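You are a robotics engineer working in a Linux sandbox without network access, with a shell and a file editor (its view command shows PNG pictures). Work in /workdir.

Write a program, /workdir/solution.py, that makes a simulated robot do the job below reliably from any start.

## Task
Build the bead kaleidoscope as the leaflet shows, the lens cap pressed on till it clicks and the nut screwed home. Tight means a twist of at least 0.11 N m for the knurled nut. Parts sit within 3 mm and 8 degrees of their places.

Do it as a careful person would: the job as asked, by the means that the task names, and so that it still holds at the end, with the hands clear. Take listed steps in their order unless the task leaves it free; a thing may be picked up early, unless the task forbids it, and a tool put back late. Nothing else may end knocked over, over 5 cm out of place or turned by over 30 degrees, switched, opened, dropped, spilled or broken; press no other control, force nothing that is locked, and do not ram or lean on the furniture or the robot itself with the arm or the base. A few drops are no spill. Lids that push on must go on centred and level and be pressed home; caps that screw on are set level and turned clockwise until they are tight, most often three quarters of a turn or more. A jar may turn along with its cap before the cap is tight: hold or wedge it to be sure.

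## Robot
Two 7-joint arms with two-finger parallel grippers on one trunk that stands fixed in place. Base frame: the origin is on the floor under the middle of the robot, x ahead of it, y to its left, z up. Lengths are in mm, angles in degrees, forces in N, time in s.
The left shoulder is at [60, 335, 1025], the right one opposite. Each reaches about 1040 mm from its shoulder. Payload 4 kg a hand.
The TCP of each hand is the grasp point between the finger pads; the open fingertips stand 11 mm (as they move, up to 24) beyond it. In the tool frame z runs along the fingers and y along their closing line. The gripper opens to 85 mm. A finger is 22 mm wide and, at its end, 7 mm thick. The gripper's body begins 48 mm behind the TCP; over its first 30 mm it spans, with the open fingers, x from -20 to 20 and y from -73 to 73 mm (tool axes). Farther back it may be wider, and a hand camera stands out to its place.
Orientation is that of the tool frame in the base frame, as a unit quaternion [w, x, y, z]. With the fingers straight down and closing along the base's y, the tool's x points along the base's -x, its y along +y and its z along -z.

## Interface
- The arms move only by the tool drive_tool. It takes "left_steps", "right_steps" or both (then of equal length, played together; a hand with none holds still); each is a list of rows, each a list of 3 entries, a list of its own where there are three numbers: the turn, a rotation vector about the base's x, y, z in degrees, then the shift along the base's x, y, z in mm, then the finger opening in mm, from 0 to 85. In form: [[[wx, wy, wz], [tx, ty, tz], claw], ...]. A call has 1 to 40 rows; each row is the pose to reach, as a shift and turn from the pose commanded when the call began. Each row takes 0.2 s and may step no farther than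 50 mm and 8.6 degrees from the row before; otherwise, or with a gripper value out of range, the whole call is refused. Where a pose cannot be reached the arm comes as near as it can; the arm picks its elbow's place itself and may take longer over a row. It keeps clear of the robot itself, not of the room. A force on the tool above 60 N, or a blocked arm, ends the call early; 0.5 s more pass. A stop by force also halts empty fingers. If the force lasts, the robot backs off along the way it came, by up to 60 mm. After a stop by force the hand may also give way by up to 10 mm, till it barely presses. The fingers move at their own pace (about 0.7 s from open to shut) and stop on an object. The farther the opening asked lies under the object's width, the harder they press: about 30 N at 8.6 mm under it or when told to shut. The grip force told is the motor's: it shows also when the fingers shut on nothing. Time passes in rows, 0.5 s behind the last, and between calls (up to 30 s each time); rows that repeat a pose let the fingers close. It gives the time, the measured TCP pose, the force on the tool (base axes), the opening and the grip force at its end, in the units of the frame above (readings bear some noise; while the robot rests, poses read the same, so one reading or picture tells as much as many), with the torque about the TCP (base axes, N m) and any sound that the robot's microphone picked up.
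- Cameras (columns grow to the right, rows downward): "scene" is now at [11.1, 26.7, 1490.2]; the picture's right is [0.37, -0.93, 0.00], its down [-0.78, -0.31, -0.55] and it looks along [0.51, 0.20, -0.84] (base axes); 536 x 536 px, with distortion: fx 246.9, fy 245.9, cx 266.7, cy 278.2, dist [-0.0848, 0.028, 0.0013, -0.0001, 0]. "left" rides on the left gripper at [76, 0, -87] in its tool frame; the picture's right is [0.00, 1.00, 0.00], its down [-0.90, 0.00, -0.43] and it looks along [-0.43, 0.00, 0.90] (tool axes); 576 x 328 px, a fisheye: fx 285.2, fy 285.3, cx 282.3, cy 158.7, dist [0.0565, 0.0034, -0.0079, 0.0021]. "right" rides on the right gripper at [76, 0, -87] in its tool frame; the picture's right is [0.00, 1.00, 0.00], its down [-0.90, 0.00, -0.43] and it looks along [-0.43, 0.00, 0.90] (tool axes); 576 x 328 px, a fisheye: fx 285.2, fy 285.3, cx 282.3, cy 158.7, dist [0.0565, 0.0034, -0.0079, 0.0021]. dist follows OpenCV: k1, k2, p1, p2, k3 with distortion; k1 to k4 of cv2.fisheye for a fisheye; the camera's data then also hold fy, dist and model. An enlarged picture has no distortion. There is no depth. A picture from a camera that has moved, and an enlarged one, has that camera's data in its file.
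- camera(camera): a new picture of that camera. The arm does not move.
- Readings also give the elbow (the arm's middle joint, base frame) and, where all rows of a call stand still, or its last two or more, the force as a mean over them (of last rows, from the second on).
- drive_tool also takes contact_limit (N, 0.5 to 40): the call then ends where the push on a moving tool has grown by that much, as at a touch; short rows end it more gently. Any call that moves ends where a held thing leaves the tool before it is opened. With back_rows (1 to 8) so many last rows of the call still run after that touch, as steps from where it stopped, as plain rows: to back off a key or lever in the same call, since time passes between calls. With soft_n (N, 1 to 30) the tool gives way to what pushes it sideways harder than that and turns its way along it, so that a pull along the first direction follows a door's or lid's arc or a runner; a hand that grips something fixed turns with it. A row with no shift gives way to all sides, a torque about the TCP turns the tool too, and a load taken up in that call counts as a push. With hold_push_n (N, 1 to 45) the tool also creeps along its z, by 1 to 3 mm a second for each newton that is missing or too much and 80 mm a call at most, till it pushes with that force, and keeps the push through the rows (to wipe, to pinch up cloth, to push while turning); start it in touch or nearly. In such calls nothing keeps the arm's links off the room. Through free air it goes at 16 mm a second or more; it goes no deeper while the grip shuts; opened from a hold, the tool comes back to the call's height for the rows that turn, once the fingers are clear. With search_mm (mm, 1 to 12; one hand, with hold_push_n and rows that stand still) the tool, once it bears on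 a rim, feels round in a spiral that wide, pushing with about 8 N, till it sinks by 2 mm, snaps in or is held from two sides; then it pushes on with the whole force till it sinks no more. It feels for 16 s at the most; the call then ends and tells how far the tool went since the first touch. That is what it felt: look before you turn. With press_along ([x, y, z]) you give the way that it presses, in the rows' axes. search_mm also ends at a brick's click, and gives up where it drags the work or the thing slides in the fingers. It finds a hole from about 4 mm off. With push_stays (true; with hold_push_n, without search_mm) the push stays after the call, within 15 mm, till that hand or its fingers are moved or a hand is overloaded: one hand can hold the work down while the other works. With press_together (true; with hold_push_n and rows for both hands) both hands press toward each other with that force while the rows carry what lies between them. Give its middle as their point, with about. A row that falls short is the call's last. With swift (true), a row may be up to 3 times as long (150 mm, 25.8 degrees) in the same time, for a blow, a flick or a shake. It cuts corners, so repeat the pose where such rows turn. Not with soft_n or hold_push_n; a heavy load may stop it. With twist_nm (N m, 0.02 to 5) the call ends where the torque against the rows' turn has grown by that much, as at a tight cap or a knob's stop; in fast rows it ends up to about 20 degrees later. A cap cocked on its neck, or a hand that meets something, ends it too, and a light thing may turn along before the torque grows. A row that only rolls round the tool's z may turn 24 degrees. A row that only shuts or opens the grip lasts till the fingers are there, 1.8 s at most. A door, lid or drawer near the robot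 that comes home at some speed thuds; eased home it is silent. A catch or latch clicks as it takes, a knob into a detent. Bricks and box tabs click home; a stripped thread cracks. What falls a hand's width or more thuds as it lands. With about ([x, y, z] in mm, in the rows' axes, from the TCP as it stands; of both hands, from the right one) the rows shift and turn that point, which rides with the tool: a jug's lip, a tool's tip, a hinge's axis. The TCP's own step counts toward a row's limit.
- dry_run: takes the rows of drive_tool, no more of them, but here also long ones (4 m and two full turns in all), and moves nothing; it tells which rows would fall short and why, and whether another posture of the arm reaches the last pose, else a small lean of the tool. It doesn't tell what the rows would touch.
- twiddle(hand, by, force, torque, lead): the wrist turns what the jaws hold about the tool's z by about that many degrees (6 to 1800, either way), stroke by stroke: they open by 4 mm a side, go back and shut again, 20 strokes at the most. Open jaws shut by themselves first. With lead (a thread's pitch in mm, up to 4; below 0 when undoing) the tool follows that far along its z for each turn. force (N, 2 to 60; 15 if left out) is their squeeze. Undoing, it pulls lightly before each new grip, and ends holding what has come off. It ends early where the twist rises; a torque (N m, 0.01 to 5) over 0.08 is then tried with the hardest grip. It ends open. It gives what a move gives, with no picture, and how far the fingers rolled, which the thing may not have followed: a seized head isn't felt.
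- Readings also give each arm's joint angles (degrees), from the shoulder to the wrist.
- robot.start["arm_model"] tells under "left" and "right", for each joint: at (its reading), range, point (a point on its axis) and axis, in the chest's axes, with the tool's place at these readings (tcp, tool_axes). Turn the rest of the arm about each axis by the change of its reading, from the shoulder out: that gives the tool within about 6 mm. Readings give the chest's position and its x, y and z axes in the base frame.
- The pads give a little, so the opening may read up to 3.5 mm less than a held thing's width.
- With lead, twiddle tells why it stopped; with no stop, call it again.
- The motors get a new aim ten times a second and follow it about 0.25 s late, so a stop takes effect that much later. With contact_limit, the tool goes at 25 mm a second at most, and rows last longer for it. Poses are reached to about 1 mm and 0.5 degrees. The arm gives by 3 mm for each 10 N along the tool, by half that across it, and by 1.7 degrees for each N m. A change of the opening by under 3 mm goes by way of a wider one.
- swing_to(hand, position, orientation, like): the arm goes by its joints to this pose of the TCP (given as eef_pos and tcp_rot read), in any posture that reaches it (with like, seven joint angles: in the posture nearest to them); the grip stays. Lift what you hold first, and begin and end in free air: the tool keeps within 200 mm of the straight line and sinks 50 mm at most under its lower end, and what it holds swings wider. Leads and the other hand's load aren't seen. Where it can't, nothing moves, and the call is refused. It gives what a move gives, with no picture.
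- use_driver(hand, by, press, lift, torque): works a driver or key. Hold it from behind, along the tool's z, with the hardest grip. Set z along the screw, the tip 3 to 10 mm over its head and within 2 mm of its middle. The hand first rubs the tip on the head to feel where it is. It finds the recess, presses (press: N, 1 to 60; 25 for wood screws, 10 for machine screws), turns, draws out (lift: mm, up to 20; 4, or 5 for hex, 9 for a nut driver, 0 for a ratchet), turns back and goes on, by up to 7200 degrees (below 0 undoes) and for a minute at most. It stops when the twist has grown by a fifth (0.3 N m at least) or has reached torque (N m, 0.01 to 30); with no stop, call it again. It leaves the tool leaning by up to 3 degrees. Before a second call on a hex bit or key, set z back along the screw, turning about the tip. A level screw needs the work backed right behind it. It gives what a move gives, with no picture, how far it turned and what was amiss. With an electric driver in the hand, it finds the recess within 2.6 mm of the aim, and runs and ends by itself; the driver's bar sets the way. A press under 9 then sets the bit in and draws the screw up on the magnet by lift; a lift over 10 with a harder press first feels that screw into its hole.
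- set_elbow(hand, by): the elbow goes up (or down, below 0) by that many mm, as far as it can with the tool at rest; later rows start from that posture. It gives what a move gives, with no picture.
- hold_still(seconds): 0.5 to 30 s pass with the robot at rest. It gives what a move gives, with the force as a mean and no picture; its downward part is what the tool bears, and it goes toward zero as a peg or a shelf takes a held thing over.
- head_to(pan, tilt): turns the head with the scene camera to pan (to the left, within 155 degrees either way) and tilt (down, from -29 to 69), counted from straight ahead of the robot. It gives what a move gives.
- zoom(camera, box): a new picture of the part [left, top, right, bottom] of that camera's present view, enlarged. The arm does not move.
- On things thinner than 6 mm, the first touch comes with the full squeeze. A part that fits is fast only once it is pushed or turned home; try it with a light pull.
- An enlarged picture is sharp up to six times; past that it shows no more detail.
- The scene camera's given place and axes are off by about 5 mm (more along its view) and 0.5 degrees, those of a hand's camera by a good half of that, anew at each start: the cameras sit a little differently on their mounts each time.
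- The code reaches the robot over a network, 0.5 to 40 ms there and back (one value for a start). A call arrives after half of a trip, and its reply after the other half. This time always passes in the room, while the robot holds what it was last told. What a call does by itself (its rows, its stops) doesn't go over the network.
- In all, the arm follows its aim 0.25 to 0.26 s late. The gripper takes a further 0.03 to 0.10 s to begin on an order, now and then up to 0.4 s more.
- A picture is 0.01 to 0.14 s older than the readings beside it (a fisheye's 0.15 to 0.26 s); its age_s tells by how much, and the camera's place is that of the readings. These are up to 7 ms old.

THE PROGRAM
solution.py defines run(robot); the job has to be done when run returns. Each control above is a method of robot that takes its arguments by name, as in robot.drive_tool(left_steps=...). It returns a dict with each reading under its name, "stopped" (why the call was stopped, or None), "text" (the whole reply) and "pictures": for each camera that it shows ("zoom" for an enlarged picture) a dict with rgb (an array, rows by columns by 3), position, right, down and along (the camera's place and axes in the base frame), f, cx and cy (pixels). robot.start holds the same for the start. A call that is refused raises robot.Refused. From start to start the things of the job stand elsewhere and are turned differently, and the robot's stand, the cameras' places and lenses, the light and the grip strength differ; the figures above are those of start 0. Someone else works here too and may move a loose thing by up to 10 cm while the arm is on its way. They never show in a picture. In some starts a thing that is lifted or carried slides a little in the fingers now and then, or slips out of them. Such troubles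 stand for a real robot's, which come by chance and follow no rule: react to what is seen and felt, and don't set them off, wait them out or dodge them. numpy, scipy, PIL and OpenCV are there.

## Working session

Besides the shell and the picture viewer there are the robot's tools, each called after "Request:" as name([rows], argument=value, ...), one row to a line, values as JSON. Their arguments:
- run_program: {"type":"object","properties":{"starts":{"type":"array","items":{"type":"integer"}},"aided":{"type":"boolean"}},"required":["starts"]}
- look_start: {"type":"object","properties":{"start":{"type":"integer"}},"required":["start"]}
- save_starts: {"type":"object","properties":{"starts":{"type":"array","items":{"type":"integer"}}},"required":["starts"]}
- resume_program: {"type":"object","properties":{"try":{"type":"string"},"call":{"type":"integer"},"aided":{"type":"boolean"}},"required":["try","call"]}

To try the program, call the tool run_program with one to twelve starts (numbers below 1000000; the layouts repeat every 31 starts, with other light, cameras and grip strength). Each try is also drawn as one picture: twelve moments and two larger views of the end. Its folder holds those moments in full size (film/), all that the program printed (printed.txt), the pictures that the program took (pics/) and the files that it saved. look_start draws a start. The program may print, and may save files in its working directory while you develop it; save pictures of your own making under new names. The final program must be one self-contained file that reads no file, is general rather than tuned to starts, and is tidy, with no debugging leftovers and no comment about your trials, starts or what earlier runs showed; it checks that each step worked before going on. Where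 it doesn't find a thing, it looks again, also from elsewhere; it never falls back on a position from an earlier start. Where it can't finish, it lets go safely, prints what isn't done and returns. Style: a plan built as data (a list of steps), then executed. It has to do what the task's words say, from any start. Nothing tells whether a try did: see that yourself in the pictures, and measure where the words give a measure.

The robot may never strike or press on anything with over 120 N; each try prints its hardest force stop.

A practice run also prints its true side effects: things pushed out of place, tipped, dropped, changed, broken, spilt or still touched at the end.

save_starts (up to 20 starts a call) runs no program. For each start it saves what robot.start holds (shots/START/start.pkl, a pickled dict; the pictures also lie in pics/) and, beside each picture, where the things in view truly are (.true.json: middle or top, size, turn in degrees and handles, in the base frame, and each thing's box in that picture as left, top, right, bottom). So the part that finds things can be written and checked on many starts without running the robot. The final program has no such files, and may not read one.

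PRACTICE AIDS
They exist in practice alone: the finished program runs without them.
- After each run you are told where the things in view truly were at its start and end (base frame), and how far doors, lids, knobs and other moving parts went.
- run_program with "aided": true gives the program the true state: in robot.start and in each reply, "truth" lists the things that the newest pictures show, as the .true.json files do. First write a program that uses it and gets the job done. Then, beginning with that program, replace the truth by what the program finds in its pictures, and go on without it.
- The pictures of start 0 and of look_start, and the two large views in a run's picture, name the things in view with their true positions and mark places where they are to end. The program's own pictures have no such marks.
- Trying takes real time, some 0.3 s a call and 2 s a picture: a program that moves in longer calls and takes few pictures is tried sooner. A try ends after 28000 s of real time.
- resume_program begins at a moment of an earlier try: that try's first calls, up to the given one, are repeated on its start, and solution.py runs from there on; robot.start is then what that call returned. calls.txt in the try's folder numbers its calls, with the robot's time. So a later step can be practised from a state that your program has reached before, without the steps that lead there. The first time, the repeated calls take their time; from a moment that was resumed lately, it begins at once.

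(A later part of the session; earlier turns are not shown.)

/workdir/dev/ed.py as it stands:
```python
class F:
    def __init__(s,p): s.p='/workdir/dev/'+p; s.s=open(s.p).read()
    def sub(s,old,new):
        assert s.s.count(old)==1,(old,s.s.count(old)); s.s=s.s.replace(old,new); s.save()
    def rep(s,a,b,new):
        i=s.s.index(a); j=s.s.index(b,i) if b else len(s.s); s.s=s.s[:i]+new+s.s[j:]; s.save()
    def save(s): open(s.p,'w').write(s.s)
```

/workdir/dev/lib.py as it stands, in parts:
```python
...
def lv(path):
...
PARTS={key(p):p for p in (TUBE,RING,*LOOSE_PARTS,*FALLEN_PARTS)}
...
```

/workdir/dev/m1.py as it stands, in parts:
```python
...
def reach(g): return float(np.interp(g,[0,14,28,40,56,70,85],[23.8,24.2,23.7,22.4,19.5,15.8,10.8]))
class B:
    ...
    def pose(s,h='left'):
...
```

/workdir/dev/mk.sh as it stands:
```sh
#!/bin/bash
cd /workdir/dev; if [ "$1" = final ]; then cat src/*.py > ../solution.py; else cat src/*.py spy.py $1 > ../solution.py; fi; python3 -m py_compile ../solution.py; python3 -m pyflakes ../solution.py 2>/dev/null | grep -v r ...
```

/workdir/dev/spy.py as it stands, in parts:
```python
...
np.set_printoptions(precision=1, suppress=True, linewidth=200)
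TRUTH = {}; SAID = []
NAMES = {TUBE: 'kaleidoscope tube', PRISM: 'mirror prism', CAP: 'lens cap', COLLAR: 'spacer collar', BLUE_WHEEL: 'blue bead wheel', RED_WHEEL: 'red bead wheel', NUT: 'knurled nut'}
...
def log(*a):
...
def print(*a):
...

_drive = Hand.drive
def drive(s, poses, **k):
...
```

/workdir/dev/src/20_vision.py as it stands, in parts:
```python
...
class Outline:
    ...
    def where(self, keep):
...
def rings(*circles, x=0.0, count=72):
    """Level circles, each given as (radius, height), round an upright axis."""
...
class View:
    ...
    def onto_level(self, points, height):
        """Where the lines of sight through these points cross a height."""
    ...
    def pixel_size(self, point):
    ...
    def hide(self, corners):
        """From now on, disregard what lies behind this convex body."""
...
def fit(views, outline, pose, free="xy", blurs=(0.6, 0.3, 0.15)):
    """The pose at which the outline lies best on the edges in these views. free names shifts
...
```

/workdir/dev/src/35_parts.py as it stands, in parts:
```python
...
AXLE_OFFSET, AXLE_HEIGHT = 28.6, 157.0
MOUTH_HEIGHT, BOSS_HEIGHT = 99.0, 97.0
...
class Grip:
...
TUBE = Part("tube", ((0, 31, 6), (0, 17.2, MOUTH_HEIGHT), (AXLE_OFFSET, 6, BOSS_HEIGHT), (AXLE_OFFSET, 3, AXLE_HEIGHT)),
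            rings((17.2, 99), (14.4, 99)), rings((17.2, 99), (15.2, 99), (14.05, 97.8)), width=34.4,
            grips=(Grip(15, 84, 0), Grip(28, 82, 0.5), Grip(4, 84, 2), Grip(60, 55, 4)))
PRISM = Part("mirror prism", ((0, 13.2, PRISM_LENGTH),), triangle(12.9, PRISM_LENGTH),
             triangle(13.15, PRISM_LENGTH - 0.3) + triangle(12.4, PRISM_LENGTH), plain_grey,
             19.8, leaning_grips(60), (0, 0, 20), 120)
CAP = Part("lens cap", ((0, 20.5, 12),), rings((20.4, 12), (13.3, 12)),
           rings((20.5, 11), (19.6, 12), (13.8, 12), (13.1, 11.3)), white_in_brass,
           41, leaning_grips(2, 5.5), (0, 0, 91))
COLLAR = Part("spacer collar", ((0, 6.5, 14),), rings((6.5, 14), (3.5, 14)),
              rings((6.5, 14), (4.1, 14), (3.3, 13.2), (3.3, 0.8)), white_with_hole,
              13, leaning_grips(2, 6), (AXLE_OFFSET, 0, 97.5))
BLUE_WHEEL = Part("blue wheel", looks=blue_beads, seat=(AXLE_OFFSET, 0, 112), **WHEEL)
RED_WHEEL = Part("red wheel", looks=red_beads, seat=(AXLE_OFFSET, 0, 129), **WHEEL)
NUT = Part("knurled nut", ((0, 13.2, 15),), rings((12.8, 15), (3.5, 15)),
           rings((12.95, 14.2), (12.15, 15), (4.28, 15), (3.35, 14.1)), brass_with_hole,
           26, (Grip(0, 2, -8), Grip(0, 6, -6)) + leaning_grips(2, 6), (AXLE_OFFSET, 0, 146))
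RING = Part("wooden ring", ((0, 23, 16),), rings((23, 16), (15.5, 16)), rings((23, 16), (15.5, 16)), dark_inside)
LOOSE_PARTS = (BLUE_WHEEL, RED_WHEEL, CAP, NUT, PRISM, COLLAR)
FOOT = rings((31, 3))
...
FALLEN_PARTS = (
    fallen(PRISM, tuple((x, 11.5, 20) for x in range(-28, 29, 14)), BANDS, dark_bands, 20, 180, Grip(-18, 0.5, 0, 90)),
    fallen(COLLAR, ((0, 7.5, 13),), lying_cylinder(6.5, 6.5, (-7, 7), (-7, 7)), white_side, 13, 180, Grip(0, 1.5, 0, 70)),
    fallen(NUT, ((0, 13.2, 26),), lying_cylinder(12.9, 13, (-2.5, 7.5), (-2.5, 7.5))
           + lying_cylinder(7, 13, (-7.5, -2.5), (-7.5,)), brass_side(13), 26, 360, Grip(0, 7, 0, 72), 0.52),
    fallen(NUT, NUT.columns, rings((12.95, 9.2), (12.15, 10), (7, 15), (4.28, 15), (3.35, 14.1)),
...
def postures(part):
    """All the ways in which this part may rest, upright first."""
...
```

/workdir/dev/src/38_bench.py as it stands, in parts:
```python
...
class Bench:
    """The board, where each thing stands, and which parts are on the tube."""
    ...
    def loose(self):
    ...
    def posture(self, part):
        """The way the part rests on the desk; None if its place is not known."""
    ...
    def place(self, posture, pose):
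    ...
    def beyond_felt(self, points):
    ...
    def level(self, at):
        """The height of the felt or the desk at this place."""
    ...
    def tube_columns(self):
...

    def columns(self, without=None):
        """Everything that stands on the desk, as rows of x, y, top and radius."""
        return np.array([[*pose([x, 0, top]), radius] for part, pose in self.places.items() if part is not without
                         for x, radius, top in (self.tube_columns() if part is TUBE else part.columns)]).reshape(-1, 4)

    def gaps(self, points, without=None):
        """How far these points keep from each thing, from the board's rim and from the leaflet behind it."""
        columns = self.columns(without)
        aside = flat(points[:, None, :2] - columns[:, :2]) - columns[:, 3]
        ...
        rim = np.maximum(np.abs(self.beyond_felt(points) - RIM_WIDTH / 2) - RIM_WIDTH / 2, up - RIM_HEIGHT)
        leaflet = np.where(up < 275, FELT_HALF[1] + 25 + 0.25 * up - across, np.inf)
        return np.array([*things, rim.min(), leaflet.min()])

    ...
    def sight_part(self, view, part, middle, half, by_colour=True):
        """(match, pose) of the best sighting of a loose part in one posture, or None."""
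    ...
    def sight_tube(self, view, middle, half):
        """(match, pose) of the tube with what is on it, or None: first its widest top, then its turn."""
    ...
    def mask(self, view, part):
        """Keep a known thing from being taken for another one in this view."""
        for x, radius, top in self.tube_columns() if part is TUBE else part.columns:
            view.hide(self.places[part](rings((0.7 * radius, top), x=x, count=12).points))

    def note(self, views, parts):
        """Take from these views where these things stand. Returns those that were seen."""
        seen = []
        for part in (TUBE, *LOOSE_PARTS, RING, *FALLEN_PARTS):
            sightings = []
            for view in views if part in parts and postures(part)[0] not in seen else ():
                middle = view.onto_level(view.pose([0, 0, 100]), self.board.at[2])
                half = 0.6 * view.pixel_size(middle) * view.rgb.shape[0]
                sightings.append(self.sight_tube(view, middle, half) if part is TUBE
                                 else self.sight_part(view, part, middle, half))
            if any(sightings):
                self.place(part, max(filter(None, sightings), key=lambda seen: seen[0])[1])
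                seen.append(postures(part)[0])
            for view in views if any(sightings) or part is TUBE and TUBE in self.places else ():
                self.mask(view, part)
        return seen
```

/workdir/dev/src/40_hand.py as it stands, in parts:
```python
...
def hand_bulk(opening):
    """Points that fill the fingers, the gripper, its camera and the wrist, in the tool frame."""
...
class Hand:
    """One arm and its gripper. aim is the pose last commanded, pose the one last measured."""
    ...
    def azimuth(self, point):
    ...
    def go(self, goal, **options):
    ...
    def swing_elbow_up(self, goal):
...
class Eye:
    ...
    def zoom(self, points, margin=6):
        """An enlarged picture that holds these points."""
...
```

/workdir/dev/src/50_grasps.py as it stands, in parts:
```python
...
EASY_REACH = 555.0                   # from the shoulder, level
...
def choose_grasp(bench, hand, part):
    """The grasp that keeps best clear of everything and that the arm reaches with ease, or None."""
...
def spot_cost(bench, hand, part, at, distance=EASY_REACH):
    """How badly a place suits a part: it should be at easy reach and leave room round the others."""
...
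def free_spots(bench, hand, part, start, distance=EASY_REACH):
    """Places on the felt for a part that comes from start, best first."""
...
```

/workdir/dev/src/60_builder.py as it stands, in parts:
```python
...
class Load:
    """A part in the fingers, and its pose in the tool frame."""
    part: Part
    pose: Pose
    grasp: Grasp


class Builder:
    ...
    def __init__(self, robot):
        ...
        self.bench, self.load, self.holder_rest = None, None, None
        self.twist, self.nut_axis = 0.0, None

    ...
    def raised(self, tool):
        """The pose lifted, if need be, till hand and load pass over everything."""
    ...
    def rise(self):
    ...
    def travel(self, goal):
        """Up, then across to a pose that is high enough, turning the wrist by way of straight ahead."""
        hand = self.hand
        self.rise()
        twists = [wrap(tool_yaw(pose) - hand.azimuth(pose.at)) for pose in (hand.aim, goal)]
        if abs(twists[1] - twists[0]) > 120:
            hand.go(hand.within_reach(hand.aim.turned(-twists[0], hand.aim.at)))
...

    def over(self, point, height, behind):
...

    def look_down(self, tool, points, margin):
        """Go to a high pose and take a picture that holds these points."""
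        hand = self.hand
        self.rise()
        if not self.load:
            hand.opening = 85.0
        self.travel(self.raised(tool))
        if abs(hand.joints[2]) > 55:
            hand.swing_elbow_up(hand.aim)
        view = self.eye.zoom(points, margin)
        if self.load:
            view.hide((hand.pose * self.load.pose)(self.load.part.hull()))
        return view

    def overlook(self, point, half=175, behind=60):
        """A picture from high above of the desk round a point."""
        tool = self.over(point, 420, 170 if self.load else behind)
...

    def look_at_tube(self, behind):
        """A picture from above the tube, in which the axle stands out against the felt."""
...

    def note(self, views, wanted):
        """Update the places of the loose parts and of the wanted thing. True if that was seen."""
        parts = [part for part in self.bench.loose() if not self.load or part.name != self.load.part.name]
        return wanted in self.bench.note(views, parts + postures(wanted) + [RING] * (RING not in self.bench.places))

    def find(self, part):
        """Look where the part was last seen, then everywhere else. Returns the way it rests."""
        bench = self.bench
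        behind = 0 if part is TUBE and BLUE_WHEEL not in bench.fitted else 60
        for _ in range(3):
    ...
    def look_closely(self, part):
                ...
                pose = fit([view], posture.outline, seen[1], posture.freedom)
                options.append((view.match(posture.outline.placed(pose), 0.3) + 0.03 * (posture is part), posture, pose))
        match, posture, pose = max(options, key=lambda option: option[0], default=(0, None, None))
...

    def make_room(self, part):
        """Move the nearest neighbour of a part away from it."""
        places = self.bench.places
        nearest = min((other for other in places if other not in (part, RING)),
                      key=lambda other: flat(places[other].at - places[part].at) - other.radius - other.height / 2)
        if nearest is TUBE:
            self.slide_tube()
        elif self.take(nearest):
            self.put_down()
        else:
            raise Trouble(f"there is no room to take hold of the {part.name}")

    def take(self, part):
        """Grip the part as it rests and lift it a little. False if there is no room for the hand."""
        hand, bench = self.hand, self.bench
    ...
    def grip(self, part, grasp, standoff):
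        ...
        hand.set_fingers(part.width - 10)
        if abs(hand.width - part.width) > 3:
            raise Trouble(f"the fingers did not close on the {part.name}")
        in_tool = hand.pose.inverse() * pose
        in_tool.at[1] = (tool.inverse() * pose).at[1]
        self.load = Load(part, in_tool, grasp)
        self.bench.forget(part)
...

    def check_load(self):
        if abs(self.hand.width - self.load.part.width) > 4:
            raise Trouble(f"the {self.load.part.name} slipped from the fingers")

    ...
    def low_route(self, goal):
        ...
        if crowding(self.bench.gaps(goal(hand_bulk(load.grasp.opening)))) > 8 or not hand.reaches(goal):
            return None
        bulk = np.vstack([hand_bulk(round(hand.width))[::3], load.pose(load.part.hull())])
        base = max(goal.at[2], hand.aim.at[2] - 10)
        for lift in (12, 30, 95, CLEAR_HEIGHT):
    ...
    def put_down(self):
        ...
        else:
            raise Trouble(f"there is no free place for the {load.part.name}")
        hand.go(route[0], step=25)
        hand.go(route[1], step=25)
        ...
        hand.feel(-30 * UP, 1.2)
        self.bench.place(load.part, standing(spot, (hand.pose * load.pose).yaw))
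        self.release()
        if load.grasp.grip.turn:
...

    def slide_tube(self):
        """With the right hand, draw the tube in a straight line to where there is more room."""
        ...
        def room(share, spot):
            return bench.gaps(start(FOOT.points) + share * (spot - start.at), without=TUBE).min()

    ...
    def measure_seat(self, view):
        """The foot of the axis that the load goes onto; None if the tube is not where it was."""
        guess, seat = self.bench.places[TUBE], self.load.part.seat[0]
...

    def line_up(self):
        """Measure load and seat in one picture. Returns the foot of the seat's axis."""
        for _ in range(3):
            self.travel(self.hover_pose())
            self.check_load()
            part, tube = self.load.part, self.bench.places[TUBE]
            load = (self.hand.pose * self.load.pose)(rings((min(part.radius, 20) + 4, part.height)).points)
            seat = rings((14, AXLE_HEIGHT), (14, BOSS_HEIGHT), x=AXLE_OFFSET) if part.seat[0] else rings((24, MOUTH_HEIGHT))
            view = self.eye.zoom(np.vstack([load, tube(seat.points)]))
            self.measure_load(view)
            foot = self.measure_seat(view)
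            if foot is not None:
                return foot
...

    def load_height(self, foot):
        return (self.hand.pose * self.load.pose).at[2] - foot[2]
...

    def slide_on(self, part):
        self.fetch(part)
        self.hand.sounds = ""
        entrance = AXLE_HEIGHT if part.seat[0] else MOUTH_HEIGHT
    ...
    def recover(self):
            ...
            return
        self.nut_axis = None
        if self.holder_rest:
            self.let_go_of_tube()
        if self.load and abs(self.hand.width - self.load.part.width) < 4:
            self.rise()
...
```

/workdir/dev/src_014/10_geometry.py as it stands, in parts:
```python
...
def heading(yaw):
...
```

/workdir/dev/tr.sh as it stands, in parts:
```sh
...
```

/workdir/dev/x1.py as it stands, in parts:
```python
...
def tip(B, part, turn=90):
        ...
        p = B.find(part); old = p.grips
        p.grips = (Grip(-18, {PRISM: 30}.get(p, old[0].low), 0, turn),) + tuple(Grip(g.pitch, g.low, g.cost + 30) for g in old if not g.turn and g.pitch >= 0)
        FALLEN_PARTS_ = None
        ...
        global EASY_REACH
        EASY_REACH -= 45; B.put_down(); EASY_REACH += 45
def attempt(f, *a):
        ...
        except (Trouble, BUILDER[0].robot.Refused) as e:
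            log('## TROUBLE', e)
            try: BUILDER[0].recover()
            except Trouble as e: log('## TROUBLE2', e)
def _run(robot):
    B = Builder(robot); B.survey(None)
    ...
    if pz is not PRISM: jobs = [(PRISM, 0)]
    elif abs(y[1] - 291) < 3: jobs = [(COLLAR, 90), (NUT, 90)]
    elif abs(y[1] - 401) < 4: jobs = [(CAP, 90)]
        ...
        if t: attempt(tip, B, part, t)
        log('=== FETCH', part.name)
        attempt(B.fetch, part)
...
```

```bash
cd /workdir/dev; python3 - <<'E'
from ed import F
f=F('src/38_bench.py')
f.sub('''            view.hide(self.places[part](rings((0.7 * radius, top), x=x, count=12).points))''','''            view.hide(self.places[part](rings((radius + 1, top), (radius, max(top - 99, 0)), x=x, count=24).points))''')
f.rep('''    def note(self''',None,'''    def note(self, views, parts):
        """Take from these views where these things stand. Returns those that were seen."""
        seen = []
        for part in (TUBE, *LOOSE_PARTS, RING, *FALLEN_PARTS):
            upright, sightings = postures(part)[0], []
            for view in views if part in parts and upright not in seen else ():
                middle = view.onto_level(view.pose([0, 0, 100]), self.board.at[2])
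                half = 0.6 * view.pixel_size(middle) * view.rgb.shape[0]
                sightings.append(self.sight_tube(view, middle, half) if part is TUBE
                                 else self.sight_part(view, part, middle, half))
            if any(sightings):
                self.place(part, max(filter(None, sightings), key=lambda sighting: sighting[0])[1])
                seen.append(upright)
            if any(sightings) or part in (TUBE, RING) and part in self.places:
                for view in views:
                    self.mask(view, part)
        return seen

    def without(self, parts):
        """The same bench with these parts taken away."""
        other = copy(self)
        other.places = {part: pose for part, pose in self.places.items() if part not in parts}
        return other


''')
f.sub('''    def columns(self, without=None):''','''    def columns(self):''')
f.sub(" for part, pose in self.places.items() if part is not without\n"," for part, pose in self.places.items()\n")
f.sub("def gaps(self, points, without=None):","def gaps(self, points):")
f.sub("self.columns(without)","self.columns()")
f.sub('''            view.hide(self.places[part](rings((radius + 1, top), (radius, max(top - 99, 0)), x=x, count=24).points))''',
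'''            view.hide(self.places[part](rings((radius + 1, top), (radius, top - depth), x=x, count=24).points))''')
f.sub('''        for x, radius, top in self.tube_columns() if part is TUBE else part.columns:
            view.hide(''','''        for x, radius, top in self.tube_columns() if part is TUBE else part.columns:
            depth = 5 if radius > 35 else top
            view.hide(''')
f=F('src/60_builder.py')
f.sub("+ 0.03 * (posture is part)","+ 0.08 * (posture is part)")
f.sub("bench.gaps(start(FOOT.points) + share * (spot - start.at), without=TUBE).min()","bench.without([TUBE]).gaps(start(FOOT.points) + share * (spot - start.at)).min()")
f.rep('''    def make_room(''','''    def take(''','''    def make_room(self, part):
        """Move away a neighbour that keeps the hand from a part."""
        bench, places = self.bench, self.bench.places
        others = sorted((other for other in places if other not in (part, RING)),
                        key=lambda other: flat(places[other].at - places[part].at) - other.radius - other.height / 2)
        for count, other in enumerate(others, 1):
            if choose_grasp(bench.without(others[:count]), self.hand, part):
                if other is TUBE:
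                    return self.slide_tube()
                if self.take(other):
                    return self.put_down()
        raise Trouble(f"there is no room to take hold of the {part.name}")

''')
f.sub('''        if abs(hand.width - part.width) > 3:
            raise Trouble(f"the fingers did not close on the {part.name}")
        in_tool''','''        if abs(hand.width - part.width) > 4.5:
            raise Trouble(f"the fingers did not close on the {part.name}")
        in_tool''')
f.sub("Load(part, in_tool, grasp)","Load(part, in_tool, grasp, hand.aim, hand.width)")
f.sub('''    """A part in the fingers, and its pose in the tool frame."""
    part: Part
    pose: Pose
    grasp: Grasp
''','''    """A part in the fingers."""
    part: Part
    pose: Pose             # in the tool frame
    grasp: Grasp
    source: Pose           # the tool's pose when it took the part
    width: float
''')
f.sub('''    def check_load(self):
        if abs(self.hand.width - self.load.part.width) > 4:
''','''    def holds_load(self):
        return self.load is not None and abs(self.hand.width - self.load.width) < 4.5

    def check_load(self):
        if not self.holds_load():
''')
f.sub("if self.load and abs(self.hand.width - self.load.part.width) < 4:","if self.holds_load():")
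f.sub('''            raise Trouble(f"there is no free place for the {load.part.name}")
        hand.go(route[0]''','''            goal, route = load.source, [self.raised(hand.aim), self.raised(load.source)]
        hand.go(route[0]''')
f.sub('''        self.bench.place(load.part, standing(spot, (hand.pose * load.pose).yaw))
''','''        self.bench.place(load.part, self.footprint(hand.pose * load.pose))
''')
f.sub('''    def slide_tube(self):''','''    def footprint(self, pose):
        return standing([*pose.at[:2], self.bench.level(pose.at)], pose.yaw)

    def slide_tube(self):''')
# no surveys with a load
f.rep('''    def look_down(''','''    def look_at_tube''','''    def look_down(self, tool, points, margin):
        """Go to a high pose with an empty hand and take a picture that holds these points."""
        hand = self.hand
        self.rise()
        hand.opening = 85.0
        self.travel(self.raised(tool))
        if abs(hand.joints[2]) > 55:
            hand.swing_elbow_up(hand.aim)
        return self.eye.zoom(points, margin)

    def overlook(self, point, half=175, behind=60):
        """A picture from high above of the desk round a point."""
        tool = self.over(point, 420, behind)
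        return self.look_down(tool, point + half * np.array([heading(tool_yaw(tool) + a) for a in range(0, 360, 90)]), 0)

''')
f.sub('''        parts = [part for part in self.bench.loose() if not self.load or part.name != self.load.part.name]
        return wanted in self.bench.note(views, parts + postures(wanted) + [RING] * (RING not in self.bench.places))''',
'''        bench = self.bench
        return wanted in bench.note(views, bench.loose() + postures(wanted) + [RING] * (RING not in bench.places))''')
f.rep('''    def line_up(self):''','''    def load_height''','''    def line_up(self):
        """Measure load and seat in one picture. Returns the foot of the seat's axis."""
        self.travel(self.hover_pose())
        self.check_load()
        part, tube = self.load.part, self.bench.places[TUBE]
        load = (self.hand.pose * self.load.pose)(rings((min(part.radius, 20) + 4, part.height)).points)
        seat = rings((14, AXLE_HEIGHT), (14, BOSS_HEIGHT), x=AXLE_OFFSET) if part.seat[0] else rings((24, MOUTH_HEIGHT))
        view = self.eye.zoom(np.vstack([load, tube(seat.points)]))
        self.measure_load(view)
        return self.measure_seat(view)

''')
f.sub('''"""The foot of the axis that the load goes onto; None if the tube is not where it was."""''','''"""The foot of the axis that the load goes onto."""''')
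f.sub('''< 0.4:
            return None
''','''< 0.4:
            raise Trouble("the tube is not where it was seen")
''')
f.sub('''    def slide_on(self, part):
''','''    def slide_on(self, part):
        self.check_tube()
''')
f.sub('''        hand = self.hand
        self.fetch(part)
''','''        hand = self.hand
        self.check_tube()
        self.fetch(part)
''')
f.sub('''    def slide_on(self, part):''','''    def check_tube(self):
        """After a mishap the tube may stand elsewhere: find it, and draw it back if it is out of easy reach."""
        if self.unsure:
            tube = self.locate_tube()
            if flat(tube.at - self.hand.shoulder) > EASY_REACH + 70:
                self.slide_tube()
            self.unsure = False

    def slide_on(self, part):''')
f.sub("self.twist, self.nut_axis = 0.0, None","self.twist, self.nut_axis, self.unsure = 0.0, None, False")
f.sub('''        self.nut_axis = None
        if self.holder_rest:''','''        self.nut_axis, self.unsure = None, True
        if self.holder_rest:''')
E
cat > p1.py <<'E'
from lib import *
class H(Hand):
    def __init__(s,sh): s.shoulder=np.array(sh,float)
L,R=H([60,335,1025]),H([60,-335,1025])
def benches():
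    if not os.path.exists('data/benches.pkl'):
        out={}
        for d in sorted(glob.glob('data/sv*')):
            vs=[lv(f) for f in sorted(glob.glob(d+'/view*.pkl'))]
            B=Bench(fit(vs,FELT_EDGE,Pose(*pickle.load(open(d+'/board.pkl','rb'))),'xyzc',(8,4,2,1,.5))); B.note(vs,[TUBE,*LOOSE_PARTS,RING,FALLEN_PARTS[0]])
            out[d[7:]]=((B.board.at,B.board.axes),{key(p):(x.at,x.axes) for p,x in B.places.items()})
        pickle.dump(out,open('data/benches.pkl','wb'))
    for k,(b,pl) in pickle.load(open('data/benches.pkl','rb')).items():
        B=Bench(Pose(*b)); B.places={PARTS[n]:Pose(*x) for n,x in pl.items()}; yield k,B
if __name__=='__main__':
  for k,B in benches():
    t0=time.time(); o=[]
    for P0 in (TUBE,PRISM,CAP,COLLAR,BLUE_WHEEL,RED_WHEEL,NUT):
        P=B.posture(P0)
        if P is None: o.append('??'+P0.name); continue
        g=choose_grasp(B,L,P)
        o.append('%s p%d l%d y%d g%.0f'%(P.name.split()[-1][:3],g.grip.pitch,g.grip.low,wrap(g.yaw-L.azimuth(B.places[P].at)),B.without([P]).gaps(g.tool(P,B.places[P])(hand_bulk(g.opening))).min()) if g else '!!'+P.name+str(B.places[P].at.round()))
        if P is TUBE:
            s=free_spots(B,L,P,B.places[P].at)[0]; o.append('%s c%.1f'%(s[:2].round(),spot_cost(B,L,P,s))); B.places[P]=standing(s,(L.azimuth(s)+R.azimuth(s))/2)
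        else: B.fitted.append(P0); del B.places[P]
    print(k,RING in B.places,*o,round(time.time()-t0,1),sep='|')
E
python3 p1.py
```

```text
10|True|tub p60 l55 y-10 g24|[605. 294.] c0.0|pri p25 l60 y3 g47|cap p36 l2 y-41 g7|col p36 l6 y42 g5|whe p36 l8 y-1 g22|whe p36 l8 y5 g15|nut p36 l2 y56 g14|0.8
11|True|tub p15 l84 y-53 g36|[648. 228.] c13.0|pri p36 l60 y-20 g57|cap p36 l2 y0 g20|col p36 l2 y-5 g8|whe p36 l8 y36 g12|whe p36 l8 y-2 g35|nut p25 l2 y-24 g5|0.5
12|True|tub p15 l84 y-100 g71|[588. 274.] c0.0|pri p36 l60 y9 g45|cap p36 l2 y-4 g13|col p36 l2 y3 g18|whe p36 l8 y-1 g32|whe p36 l8 y-3 g14|nut p0 l2 y3 g17|0.4
13|True|tub p15 l84 y51 g74|[503. 465.] c8.4|pri p36 l60 y-16 g11|cap p36 l2 y42 g9|col p36 l2 y5 g9|whe p36 l8 y-4 g36|whe p36 l8 y0 g27|nut p36 l2 y80 g5|0.8
14|True|tub p60 l55 y0 g43|[635. 242.] c0.0|pri p36 l60 y43 g57|cap p36 l2 y1 g7|col p36 l2 y-2 g7|whe p36 l8 y-1 g25|whe p36 l8 y16 g7|nut p0 l2 y27 g8|0.6
15|True|tub p15 l84 y32 g32|[651. 280.] c4.0|pri p36 l60 y25 g47|cap p36 l2 y-12 g8|col p36 l2 y47 g7|whe p36 l8 y-2 g15|whe p36 l8 y31 g8|nut p0 l2 y47 g8|0.4
17|True|tub p15 l84 y50 g69|[591. 391.] c2.5|pri p36 l60 y-1 g55|cap p36 l2 y-28 g10|col p36 l2 y-50 g8|whe p36 l8 y-3 g21|whe p36 l8 y-3 g21|nut p36 l2 y4 g43|0.4
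19|True|tub p15 l84 y24 g57|[557. 473.] c11.1|pri p36 l60 y28 g40|cap p36 l2 y-3 g24|col p36 l2 y45 g8|whe p36 l8 y-3 g21|whe p36 l8 y1 g48|nut p0 l2 y3 g13|0.4
3|True|tub p15 l84 y88 g64|[577. 275.] c0.5|pri p0 l0 y-62 g6|cap p36 l2 y38 g10|col p36 l2 y-13 g7|whe p36 l8 y0 g31|whe p36 l8 y-1 g15|nut p0 l2 y-1 g19|0.4
5|True|tub p15 l84 y105 g44|[634. 364.] c0.1|pri p36 l60 y-16 g22|cap p36 l2 y40 g9|col p36 l6 y23 g5|whe p36 l8 y-1 g26|whe p36 l8 y32 g19|nut p0 l2 y-24 g6|0.6
6|True|tub p60 l55 y-29 g18|[590. 288.] c0.1|pri p25 l60 y23 g47|cap p36 l2 y18 g7|col p36 l2 y-24 g7|whe p36 l8 y-3 g27|whe p36 l8 y28 g33|nut p0 l2 y35 g13|0.7
7|True|tub p15 l84 y94 g41|[695. 354.] c11.6|pri p25 l60 y-1 g49|cap p36 l2 y-3 g23|col p36 l2 y10 g9|whe p36 l8 y-1 g23|whe p36 l8 y-3 g25|nut p0 l2 y26 g10|0.4
9|True|tub p15 l84 y-16 g69|[582. 407.] c1.3|pri p25 l60 y26 g58|cap p36 l2 y-70 g7|col p36 l2 y53 g6|whe p36 l8 y-3 g31|whe p36 l8 y-4 g24|!!knurled nut[689. 451. 739.]|1.2
```

```bash
cd /workdir/dev; cat > p2.py <<'E'
from p1 import *
rng=np.random.default_rng(int(sys.argv[1])); Bs=dict(benches())
B=Bs['5'].without([p for p in Bs['5'].places if p is not RING])
forms=[PRISM,CAP,COLLAR,BLUE_WHEEL,NUT,FALLEN_PARTS[0],FALLEN_PARTS[1],FALLEN_PARTS[3]][int(sys.argv[1])::2]
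for P in forms:
    print(key(P))
    for y in range(175,-201,-25):
        row=''
        for x in range(-300,301,20):
            at=B.board([x+rng.uniform(-5,5),y+rng.uniform(-5,5),0]); at[2]=B.level(at)
            if flat(at-B.places[RING].at)<23+P.radius*.7: row+='o'; continue
            if abs(B.beyond_felt(at)-3.5)<3.5+min(P.radius,{NUT:7}.get(P,99))*.9 and P is not FALLEN_PARTS[0]: row+='-'; continue
            B.places[P]=standing(at,rng.uniform(0,360)); g=choose_grasp(B,L,P); del B.places[P]
            row+='#' if g is None else 't' if g.grip.turn else '.'
        print('%4d'%y,row)
E
python3 p2.py 0 > /tmp/a & python3 p2.py 1 > /tmp/b; wait; paste <(sed -n 1,34p /tmp/a) <(sed -n 1,34p /tmp/b) <(sed -n 35,68p /tmp/a) <(sed -n 35,68p /tmp/b) | column -t -s $'\t'
```

```text
bash: column: command not found
```

```bash
paste <(sed -n 1,34p /tmp/a) <(sed -n 1,34p /tmp/b) <(sed -n 35,68p /tmp/a) <(sed -n 35,68p /tmp/b) | awk -F'\t' '{printf "%-37s%-33s%-33s%s\n",$1,substr($2,$2~/^ *-?[0-9]/?6:1),substr($3,$3~/^ *-?[0-9]/?6:1),substr($4,$4~/^ *-?[0-9]/?6:1)}'
```

```text
mirror prism                         lens cap                         knurled nut                      mirror prism#1
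 175 ############################### ###############################  ###############################  ###############################
 150 ##########.#.##.####..##.###### #####--#####--########--#######  ###############################  ###############################
 125 ..--------------------------### ..---------------------------##  ...-------------------------.##  .###.......###.##..#.######.###
 100 ..--.......................--.. ..---.....................---..  ...-.......................-...  t.......oo.......###..#..######
  75 ..--....oo.................--.. ..--...oooo................--..  ...-....oo.................-...  ......ooooottt..t##...##.#..###
  50 ..--....ooo................-... ..--...oooo................--..  .......oooo................-...  t....ttoooo.t...........#...###
  25 ...-....oo.................-... ..--....oo.................--..  ...-....oo.................-...  tt..tttoooott.t...tt.##.####.#.
   0 ..--.......................-... ..--.......................--..  ...-.......................-...  tt#..tttttttttt...............#
 -25 ...-.......................--.. ..--.......................--..  ...-.......................-...  t....tttttttttt...t.t.#........
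 -50 ..--.......................--.. ..--.......................--..  ...-.......................-...  tt...ttttttttttt....tt....###..
 -75 ..--.......................--.. ..--.......................--..  ...-...........................  tt..ttttttttttttt..t...#...##..
-100 ..--.......................--.. ..--.......................--..  ...-...........................  tt..........t.............#...#
-125 ...--------------------------.. ..---------------------------..  ...-------------------------...  tt..........................###
-150 ............................... ...-----..-.--.-.....-....-....  ...............................  tt......t.....##.............##
-175 ............................... ...............................  ...............................  ttttttttttttttttttt....tt....#.
-200 ............................... ...............................  ...............................  ttttttttttttttttttttt......##..
spacer collar                        blue wheel                       spacer collar#1                  knurled nut#2
 175 ############################### ###############################  ###############################  ###############################
 150 ############################### #-----------------------------#  ###############################  ###############################
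 125 ..#-------------------------#.. .-----------------------------.  ..#-------------------------###  ..---------------------------##
 100 ...-.......................-#.. .-------oo--------------------.  ..#-.#.t..#.......##.######-###  tt--ttttt.tttttt...........-###
  75 ...-....oo..................... .----..oooo...............----.  tt....ttoo#tttttt.#...#..#.--##  tt--tttooo.ttttttt.........--##
  50 ...-....oo#................-... .----.ooooo...............----.  tt#-ttt#ooottttttt......#..-###  tt--tttooottttttttt........--##
  25 ...........................-... .----..oooo...............----.  tt.-tttt#o#tttttttt...#....-###  ttt-ttttootttttttttt.......--.#
   0 ............................... .----.....................---..  tt#.tttttttttttttttt..#...#-#.#  tt--ttttttttttttttttt......--..
 -25 ...-.......................-... .----.....................----.  tt#-.ttttttttttttttt......#-.##  tt.-ttttttttttttttttt......--..
 -50 ...-.......................-... .----.....................----.  tt#-ttttttttttttttttt...#..-#.#  tt--tttttttttttttttttt.....-...
 -75 ...-.......................-... .----.....................----.  tt#-tttttttttttttttttt....#.-..  tt.-ttttttttttttttttttt....--..
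-100 ...-.......................-... ..----------------------------.  tt#-tttttttttttttttt.t.....-#.#  tt.-ttttttttttttttttttt....--..
-125 ...-------------------------... .-----------------------------.  tt#-------------------------#.#  tt---------------------------..
-150 ............................... .-----------------------------.  ttt#.ttt#tt#..##tttt..##.......  ttttttttttttttttttttttttt......
-175 ............................... ...............................  #ttttttttttttttttttttttt...#..#  ttttttttttttttttttttttttt......
-200 ............................... ...............................  ##tttttttttttttttttttttt....#.#  tttttttttttttttttttttttttt.....
```

```bash
cd /workdir/dev; cat > t7.py <<'E'
from p1 import *
ims=[]
for k,B in list(benches())[:12]:
    t=None
    for f in sorted(glob.glob('data/sv%s/view*.pkl'%k)):
        v=lv(f); t=v.truth.get('kaleidoscope leaflet') or t
    if t: print(k,B.board.inverse()(t['centre']).round(),t['size'],round(wrap(t['yaw']-B.board.yaw)),t['tilt'],t['foot_top_z'])
E
python3 t7.py; python3 -c "
from PIL import Image
a=Image.open('/workdir/start0/pics/000_scene.png'); print(a.size); a.resize((800,800)).save('/workdir/pics/m.png')"
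```

```text
10 [ 73. 287. 124.] [420.0, 193.0, 265.0] -9 0 [730.0, 995.0]
11 [ -5. 278. 124.] [420.0, 193.0, 265.0] 3 0 [730.0, 995.0]
12 [-28. 297. 123.] [420.0, 193.0, 265.0] -4 0 [730.0, 995.0]
13 [-21. 309. 125.] [420.0, 193.0, 265.0] 12 0 [730.0, 995.0]
17 [-32. 248. 125.] [420.0, 193.0, 265.0] 1 0 [730.0, 995.0]
19 [-124.  272.  124.] [420.0, 193.0, 265.0] 1 0 [730.0, 995.0]
5 [ -2. 306. 125.] [420.0, 193.0, 265.0] -2 0 [730.0, 995.0]
7 [ 91. 265. 124.] [420.0, 193.0, 265.0] 2 0 [730.0, 995.0]
(536, 536)
```

View /workdir/pics/m.png

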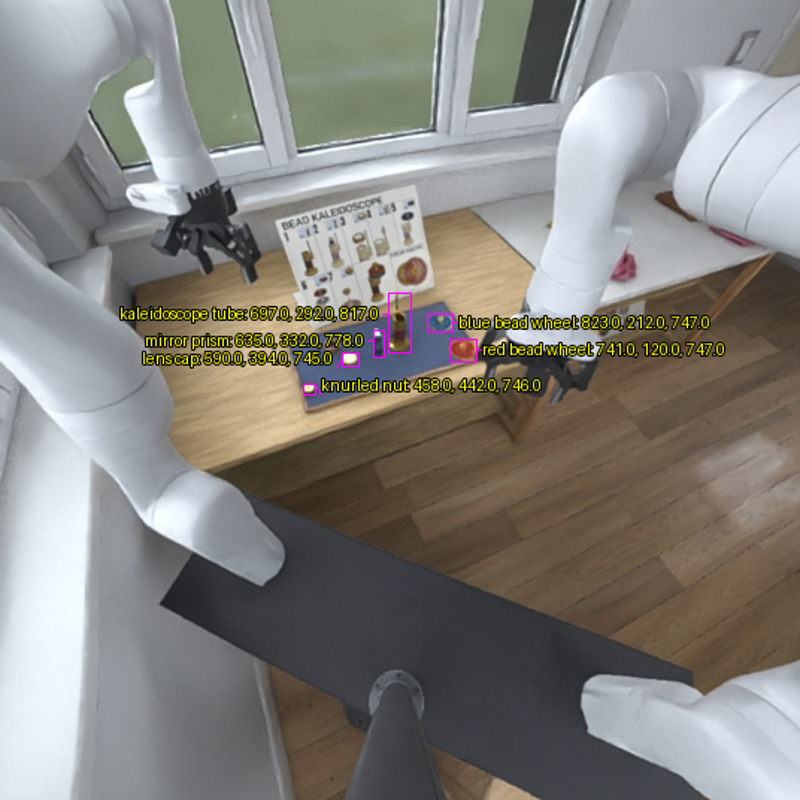

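```bash
cd /workdir/dev; python3 - <<'E'
from ed import F
f=F('src/38_bench.py')
f.sub('''        leaflet = np.where(up < 275, FELT_HALF[1] + 25 + 0.25 * up - across, np.inf)
''','''        hindmost = (self.board.inverse()(columns[:, :3])[:, 1] + columns[:, 3]).max(initial=0)
        leaflet = np.where(up < 275, max(FELT_HALF[1], hindmost) + 25 + 0.25 * up - across, np.inf)
''')
f=F('x1.py')
f.rep("    elif abs(y[1] - 291) < 3","        log('=== FETCH'","""    elif abs(y[1] - 291) < 3: jobs = [(NUT, 1), (PRISM, 1)]
    elif abs(y[1] - 401) < 4: jobs = [(NUT, 2)]
    else: jobs = [(BLUE_WHEEL, 1)]
    for part, t in jobs:
        log('=== TIP', part.name)
        for _ in range(t):
            postures(NUT)[1].period = 180
            attempt(tip, B, part, 103 if part is BLUE_WHEEL else 90)
            postures(NUT)[1].period = 360
""")
f.sub("Grip(-18, {PRISM","Grip(-28 if turn > 100 else -18, {PRISM")
f.sub("log('## TROUBLE', e)","print('TROUBLE %s' % e)")
f.sub("EASY_REACH -= 45; B.put_down(); EASY_REACH += 45","EASY_REACH -= 65; B.put_down(); EASY_REACH += 65")
f.sub("def _run(robot):","WALL[0] = 1000\ndef _run(robot):")
f=F('spy.py')
f.sub("> 2100","> WALL[0]"); f.sub("TRUTH = {};","WALL = [2100]; TRUTH = {};")
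f.rep("_drive = Hand.drive",None,"")
E
./mk.sh x1.py
```

```text
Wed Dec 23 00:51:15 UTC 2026
```

Request:
run_program(starts=[3,0,5,6], aided=true)

```text
start 3: the program ran to its end; ended at 105 s after 35 calls; force stops 0; side effects: none; picture: runs/016_start3/film.png
truly, at the start (base frame, mm): kaleidoscope tube middle [702.0, 351.0, 817.0], turned 89.0 degrees; mirror prism middle [450.0, 433.0, 747.0], turned -141.0 degrees; spacer collar middle [625.0, 368.0, 746.0], turned 57.0 degrees; blue bead wheel middle [825.0, 200.0, 747.0], turned -47.0 degrees; red bead wheel middle [724.0, 108.0, 747.0], turned 79.0 degrees; lens cap middle [700.0, 236.0, 745.0], turned 126.0 degrees; knurled nut middle [518.0, 430.0, 746.0], turned 53.0 degrees
truly, at the end (base frame, mm): kaleidoscope tube middle [702.0, 351.0, 817.0], turned 89.0 degrees; mirror prism middle [450.0, 433.0, 747.0], turned -141.0 degrees; spacer collar middle [625.0, 368.0, 746.0], turned 57.0 degrees; blue bead wheel middle [825.0, 200.0, 747.0], turned -47.0 degrees; red bead wheel middle [724.0, 108.0, 747.0], turned 79.0 degrees; lens cap middle [700.0, 236.0, 745.0], turned 126.0 degrees; knurled nut middle [518.0, 430.0, 746.0], turned 53.0 degrees; blue bead board middle [658.0, 298.0, 742.0], turned -47.0 degrees
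21 TROUBLE the mirror prism is not where it was seen
35 TROUBLE the mirror prism is nowhere to be seen
ABORTED
twist 0.00 wall 348

start 0: the program ran to its end; ended at 407 s after 165 calls; force stops 0; side effects: none; picture: runs/016_start0/film.png
truly, at the start (base frame, mm): kaleidoscope tube middle [697.0, 292.0, 817.0], turned 35.0 degrees; mirror prism middle [635.0, 332.0, 778.0], turned 157.0 degrees; spacer collar middle [710.0, 368.0, 746.0], turned 74.0 degrees; blue bead wheel middle [823.0, 212.0, 747.0], turned 1.0 degrees; red bead wheel middle [741.0, 120.0, 747.0], turned -141.0 degrees; lens cap middle [590.0, 394.0, 745.0], turned 38.0 degrees; knurled nut middle [458.0, 442.0, 746.0], turned 115.0 degrees
truly, at the end (base frame, mm): kaleidoscope tube middle [696.0, 292.0, 817.0], turned 35.0 degrees; mirror prism middle [649.0, 202.0, 778.0], turned 77.0 degrees; spacer collar middle [710.0, 368.0, 746.0], turned 74.0 degrees; blue bead wheel middle [823.0, 212.0, 747.0], turned 0.0 degrees; red bead wheel middle [741.0, 120.0, 747.0], turned -141.0 degrees; lens cap middle [589.0, 394.0, 745.0], turned 38.0 degrees; knurled nut middle [574.0, 294.0, 746.0], turned -5.0 degrees; blue bead board middle [663.0, 325.0, 742.0], turned -47.0 degrees; kaleidoscope leaflet middle [889.0, 490.0, 863.0], turned -39.0 degrees
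twist 0.00 wall 904

start 5: the program ran to its end; ended at 277 s after 117 calls; force stops 0; side effects: none; picture: runs/016_start5/film.png
truly, at the start (base frame, mm): kaleidoscope tube middle [679.0, 403.0, 817.0], turned 121.0 degrees; mirror prism middle [596.0, 524.0, 778.0], turned -27.0 degrees; spacer collar middle [627.0, 499.0, 746.0], turned -26.0 degrees; blue bead wheel middle [842.0, 225.0, 747.0], turned -42.0 degrees; red bead wheel middle [782.0, 302.0, 747.0], turned -32.0 degrees; lens cap middle [603.0, 238.0, 745.0], turned 178.0 degrees; knurled nut middle [644.0, 173.0, 746.0], turned 159.0 degrees; blue bead board middle [667.0, 307.0, 742.0], turned -42.0 degrees; kaleidoscope leaflet middle [870.0, 536.0, 863.0], turned -44.0 degrees
truly, at the end (base frame, mm): kaleidoscope tube middle [679.0, 403.0, 817.0], turned 121.0 degrees; mirror prism middle [596.0, 524.0, 778.0], turned -27.0 degrees; spacer collar middle [627.0, 499.0, 746.0], turned -26.0 degrees; blue bead wheel middle [842.0, 225.0, 747.0], turned -42.0 degrees; red bead wheel middle [782.0, 302.0, 747.0], turned -32.0 degrees; lens cap middle [602.0, 238.0, 745.0], turned 178.0 degrees; knurled nut middle [648.0, 288.0, 746.0], turned 162.0 degrees; blue bead board middle [667.0, 307.0, 742.0], turned -42.0 degrees; kaleidoscope leaflet middle [870.0, 536.0, 863.0], turned -44.0 degrees
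twist 0.00 wall 660

start 6: the program ran to its end; ended at 188 s after 72 calls; force stops 0; side effects: none; picture: runs/016_start6/film.png
truly, at the start (base frame, mm): kaleidoscope tube middle [584.0, 352.0, 817.0], turned 148.0 degrees; mirror prism middle [458.0, 325.0, 769.0], turned -128.0 degrees; spacer collar middle [542.0, 558.0, 746.0], turned -126.0 degrees; blue bead wheel middle [806.0, 255.0, 747.0], turned -45.0 degrees; red bead wheel middle [477.0, 418.0, 747.0], turned 13.0 degrees; lens cap middle [672.0, 454.0, 745.0], turned -71.0 degrees; knurled nut middle [663.0, 380.0, 746.0], turned 28.0 degrees
truly, at the end (base frame, mm): kaleidoscope tube middle [584.0, 352.0, 817.0], turned 148.0 degrees; mirror prism middle [458.0, 325.0, 769.0], turned -128.0 degrees; spacer collar middle [542.0, 558.0, 746.0], turned -126.0 degrees; blue bead wheel middle [621.0, 217.0, 749.0], turned -18.0 degrees; red bead wheel middle [477.0, 418.0, 747.0], turned 13.0 degrees; lens cap middle [672.0, 454.0, 745.0], turned -71.0 degrees; knurled nut middle [663.0, 380.0, 746.0], turned 28.0 degrees; blue bead board middle [636.0, 346.0, 742.0], turned -45.0 degrees; kaleidoscope leaflet middle [838.0, 561.0, 863.0], turned -34.0 degrees
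17 TROUBLE the blue wheel is not where it was seen
63 TROUBLE the blue wheel is not where it was seen
72 TROUBLE the blue wheel is not where it was seen
ABORTED
twist 0.00 wall 486
```

```bash
cd /workdir/dev; for s in 3 0 5 6; do echo == $s; ./tr.sh 016_start$s | cut -c1-125 | head -40; done
```

```text
== 3
 16   48  146 found mirror prism#1 [452.5 434.3 738.5] 131 (err, ([2.5, 1.3, 9.5]), , tilt, 94)
 16   48  146 tube [701.4 350.  738.5]
 16   48  146 === TIP mirror prism
 16   48  146 === FETCH mirror prism
 18   54  169 found mirror prism#1 [452.9 434.1 738.5] 131 (err, ([2.9, 1.1, 9.5]), , tilt, 94)
 21   69  203 ## TROUBLE the mirror prism is not where it was seen
 35  105  348 ## TROUBLE the mirror prism is nowhere to be seen
== 0
 12   24   91 tube [697.2 290.7 740.5]
 12   24   91 === TIP knurled nut
 14   41  110 found knurled nut [459.1 441.7 740.5] 0 (err, ([ 1.1, -0.3,  1.5]), , tilt, 0)
 17   54  140 close True knurled nut [459.  441.6 740.5] 0 (err, ([ 1. , -0.4,  1.5]), , tilt, 0)
 21   60  148 TOOK knurled nut p-18 l2 t90 y-40 [ 4.8  0.  27.3] w 26.7
 27   74  173 PUT [600.  207.6 776.2]
 27   74  173 === FETCH knurled nut
 30   80  196 found knurled nut#1 [677.9 189.8 740.5] 167 (err, ([ 1.9, -0.2,  5.5]), , tilt, 90)
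 33   92  230 close False knurled nut#1 [672.8 191.4 740.5] -14 (err, ([-3.2,  1.4,  5.5]), , tilt, 90)
 37  101  256 close True knurled nut#1 [672.5 190.7 740.5] -12 (err, ([-3.5,  0.7,  5.5]), , tilt, 90)
 41  108  264 TOOK knurled nut#1 p0 l7 t72 y-13 [ 0.1  0.  30.8] w 26.8
 47  123  307 PUT [601.5 190.2 774.8]
 52  138  336 found knurled nut [674.4 170.2 740.5] 0 (err, ([ 1.4, -0.8,  1.5]), , tilt, 180)
 55  148  362 close False knurled nut#2 [674.  171.7 740.5] 0 (err, ([1. , 0.7, 1.5]), , tilt, 180)
 60  164  393 close True knurled nut#2 [671.9 169.5 740.5] 0 (err, ([-1.1, -1.5,  1.5]), , tilt, 180)
 64  170  404 TOOK knurled nut#2 p-18 l2 t90 y-120 [ 5.6  0.  26.9] w 26.2
 70  185  428 PUT [607.3 199.1 775. ]
 73  191  453 found knurled nut#1 [686.8 180.  740.5] -13 (err, ([ 1.8, -0. ,  6.5]), , tilt, 90)
 76  203  483 close True knurled nut#1 [686.4 179.1 740.5] -12 (err, ([ 1.4, -0.9,  6.5]), , tilt, 90)
 80  210  499 TOOK knurled nut#1 p0 l7 t72 y-13 [ 0.9  0.  31.1] w 26.8
 86  225  538 PUT [600.3 190.6 775.5]
 91  239  569 found knurled nut [672.1 170.9 740.5] 0 (err, ([ 1.1, -1.1,  1.5]), , tilt, 0)
 94  249  590 close True knurled nut [671.6 172.6 740.5] 0 (err, ([0.6, 0.6, 1.5]), , tilt, 0)
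 98  255  600 TOOK knurled nut p0 l2 t0 y40 [-0.4  0.  24.9] w 25.4
103  264  614 PUT [575.6 293.9 765.2]
103  264  614 === END (([574., 294., 739.]), -5.0, 0)
103  264  614 === TIP mirror prism
106  269  633 found mirror prism [639.4 329.  740.5] 37 (err, ([ 1.4, -1.7,  1.5]), 0, tilt, 0)
109  276  653 close True mirror prism [638.9 332.3 740.5] 37 (err, ([0.8, 1.6, 1.5]), 0, tilt, 0)
113  284  663 TOOK mirror prism p-18 l30 t90 y66 [13.9  3.3 55. ] w 20.3
119  303  691 PUT [610.1 200.8 776.7]
119  303  691 === FETCH mirror prism
122  308  710 found mirror prism#1 [686.1 183.7 740.5] 166 (err, ([ 1.1, -3.3, 11.5]), , tilt, 90)
125  322  731 close True mirror prism#1 [685.2 184.  740.5] 167 (err, ([ 0.2, -3. , 11.5]), , tilt, 90)
129  328  740 TOOK mirror prism#1 p0 l0 t0 y-13 [-0.4  0.  24.6] w 18.3
134  341  761 PUT [530.2 464.8 765.2]
137  346  781 found mirror prism#1 [530.5 464.5 740.5] 15 (err, ([ 2.5, -2.5, 11.5]), , tilt, 90)
140  358  808 close True mirror prism#1 [530.3 464.9 740.5] 15 (err, ([ 2.3, -2.1, 11.5]), , tilt, 90)
144  364  816 TOOK mirror prism#1 p-18 l0 t90 y15 [ 3.8  0.  24.9] w 20.4
150  378  839 PUT [622.4 205.1 802.4]
== 5
 12   21   94 tube [680.9 400.1 739.1]
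 12   21   94 === TIP knurled nut
 14   36  112 found knurled nut [642.7 171.5 739.1] 0 (err, ([-1.3, -1.5,  0.1]), , tilt, 0)
 17   48  141 close True knurled nut [643.8 172.9 739.1] 0 (err, ([-0.2, -0.1,  0.1]), , tilt, 0)
 21   55  150 TOOK knurled nut p-18 l2 t90 y-70 [ 5.   0.  27.3] w 26.2
 27   67  176 PUT [605.7 279.7 782.6]
 32   78  211 found knurled nut#1 [683.1 273.5 739.1] 173 (err, ([ 0.1, -1.5,  5.1]), , tilt, 90)
 35   90  242 close True knurled nut#1 [683.3 275.3 739.1] 172 (err, ([0.3, 0.3, 5.1]), , tilt, 90)
 39   96  254 TOOK knurled nut#1 p0 l7 t0 y-6 [-0.7  0.  30.9] w 26.7
 44  105  266 PUT [529.2 297.2 770. ]
 49  111  290 found knurled nut#1 [528.7 296.  739.1] 177 (err, ([-0.3, -2. ,  5.1]), , tilt, 90)
 52  123  319 close True knurled nut#1 [529.5 297.5 739.1] 178 (err, ([ 0.5, -0.5,  5.1]), , tilt, 90)
 56  129  330 TOOK knurled nut#1 p-18 l7 t90 y-2 [ 6.7 -0.  31.6] w 26.8
 62  141  354 PUT [606.1 279.8 782.2]
 62  141  354 === FETCH knurled nut
 67  153  388 found knurled nut [681.6 269.7 739.1] 0 (err, ([-0.4, -2.3,  0.1]), , tilt, 180)
 70  164  413 close False knurled nut#2 [682.6 271.9 739.1] 0 (err, ([ 0.6, -0.1,  0.1]), , tilt, 180)
 74  176  442 close True knurled nut#2 [682.2 271.5 739.1] 0 (err, ([ 0.2, -0.5,  0.1]), , tilt, 180)
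 78  182  450 TOOK knurled nut#2 p-18 l2 t90 y-70 [ 4.5  0.  27.6] w 26.3
 84  195  481 PUT [615.7 273.4 784.1]
 87  201  512 found knurled nut#1 [691.8 266.  739.1] -6 (err, ([-0.2, -1. ,  4.1]), , tilt, 90)
 90  214  543 close True knurled nut#1 [692.3 267.9 739.1] -9 (err, ([0.3, 0.9, 4.1]), , tilt, 90)
 94  220  551 TOOK knurled nut#1 p0 l7 t72 y-6 [ 0.3  0.  32.6] w 27.0
100  234  581 PUT [606.3 281.  781.7]
105  251  614 found knurled nut [677.8 272.8 739.1] 0 (err, ([-0.2, -1.2,  0.1]), , tilt, 0)
108  262  638 close True knurled nut [678.3 274.2 739.1] 0 (err, ([0.3, 0.2, 0.1]), , tilt, 0)
112  268  647 TOOK knurled nut p0 l2 t0 y-10 [-1.1  0.  26.3] w 26.3
117  277  660 PUT [649.3 287.9 765.3]
117  277  660 === END (([648., 288., 739.]), 162.0, 0)
== 6
 12   24   96 tube [585.7 352.1 739.9]
 12   24   96 === TIP blue wheel
 14   38  115 found blue wheel [806.  256.5 739.9] 0 (err, ([0. , 1.5, 0.9]), , tilt, 0)
 17   48  141 ## TROUBLE the blue wheel is not where it was seen
 21   54  162 found blue wheel [736.  299.1 739.9] 0 (err, ([0. , 0.1, 0.9]), , tilt, 0)
 25   68  192 close True blue wheel [736.6 298.  739.9] 0 (err, ([ 0.6, -1. ,  0.9]), , tilt, 0)
 29   74  206 TOOK blue wheel p-28 l8 t103 y-100 [11.7  0.  33.4] w 18.5
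 35   90  245 PUT [599.4 244.3 790.4]
 35   90  245 === FETCH blue wheel
 40  100  271 found blue wheel [659.8 225.6 739.9] 0 (err, ([-0.2,  1.6,  0.9]), , tilt, 180)
 43  114  311 close False blue wheel#1 [660.5 223.2 739.9] 0 (err, ([ 0.5, -0.8,  0.9]), , tilt, 180)
 47  124  333 close True blue wheel#1 [660.5 223.3 739.9] 0 (err, ([ 0.5, -0.7,  0.9]), , tilt, 180)
 51  129  341 TOOK blue wheel#1 p-28 l8 t103 y-80 [10.8  0.  23.2] w 76.8
 57  144  373 PUT [585.5 234.4 793.1]
 60  150  395 found blue wheel [620.4 218.4 739.9] 0 (err, ([-0.6,  1.4,  1.9]), , tilt, 3)
 63  161  423 ## TROUBLE the blue wheel is not where it was seen
 69  177  456 found blue wheel [620.7 218.3 739.9] 0 (err, ([-0.3,  1.3,  1.9]), , tilt, 3)
 72  188  486 ## TROUBLE the blue wheel is not where it was seen
```

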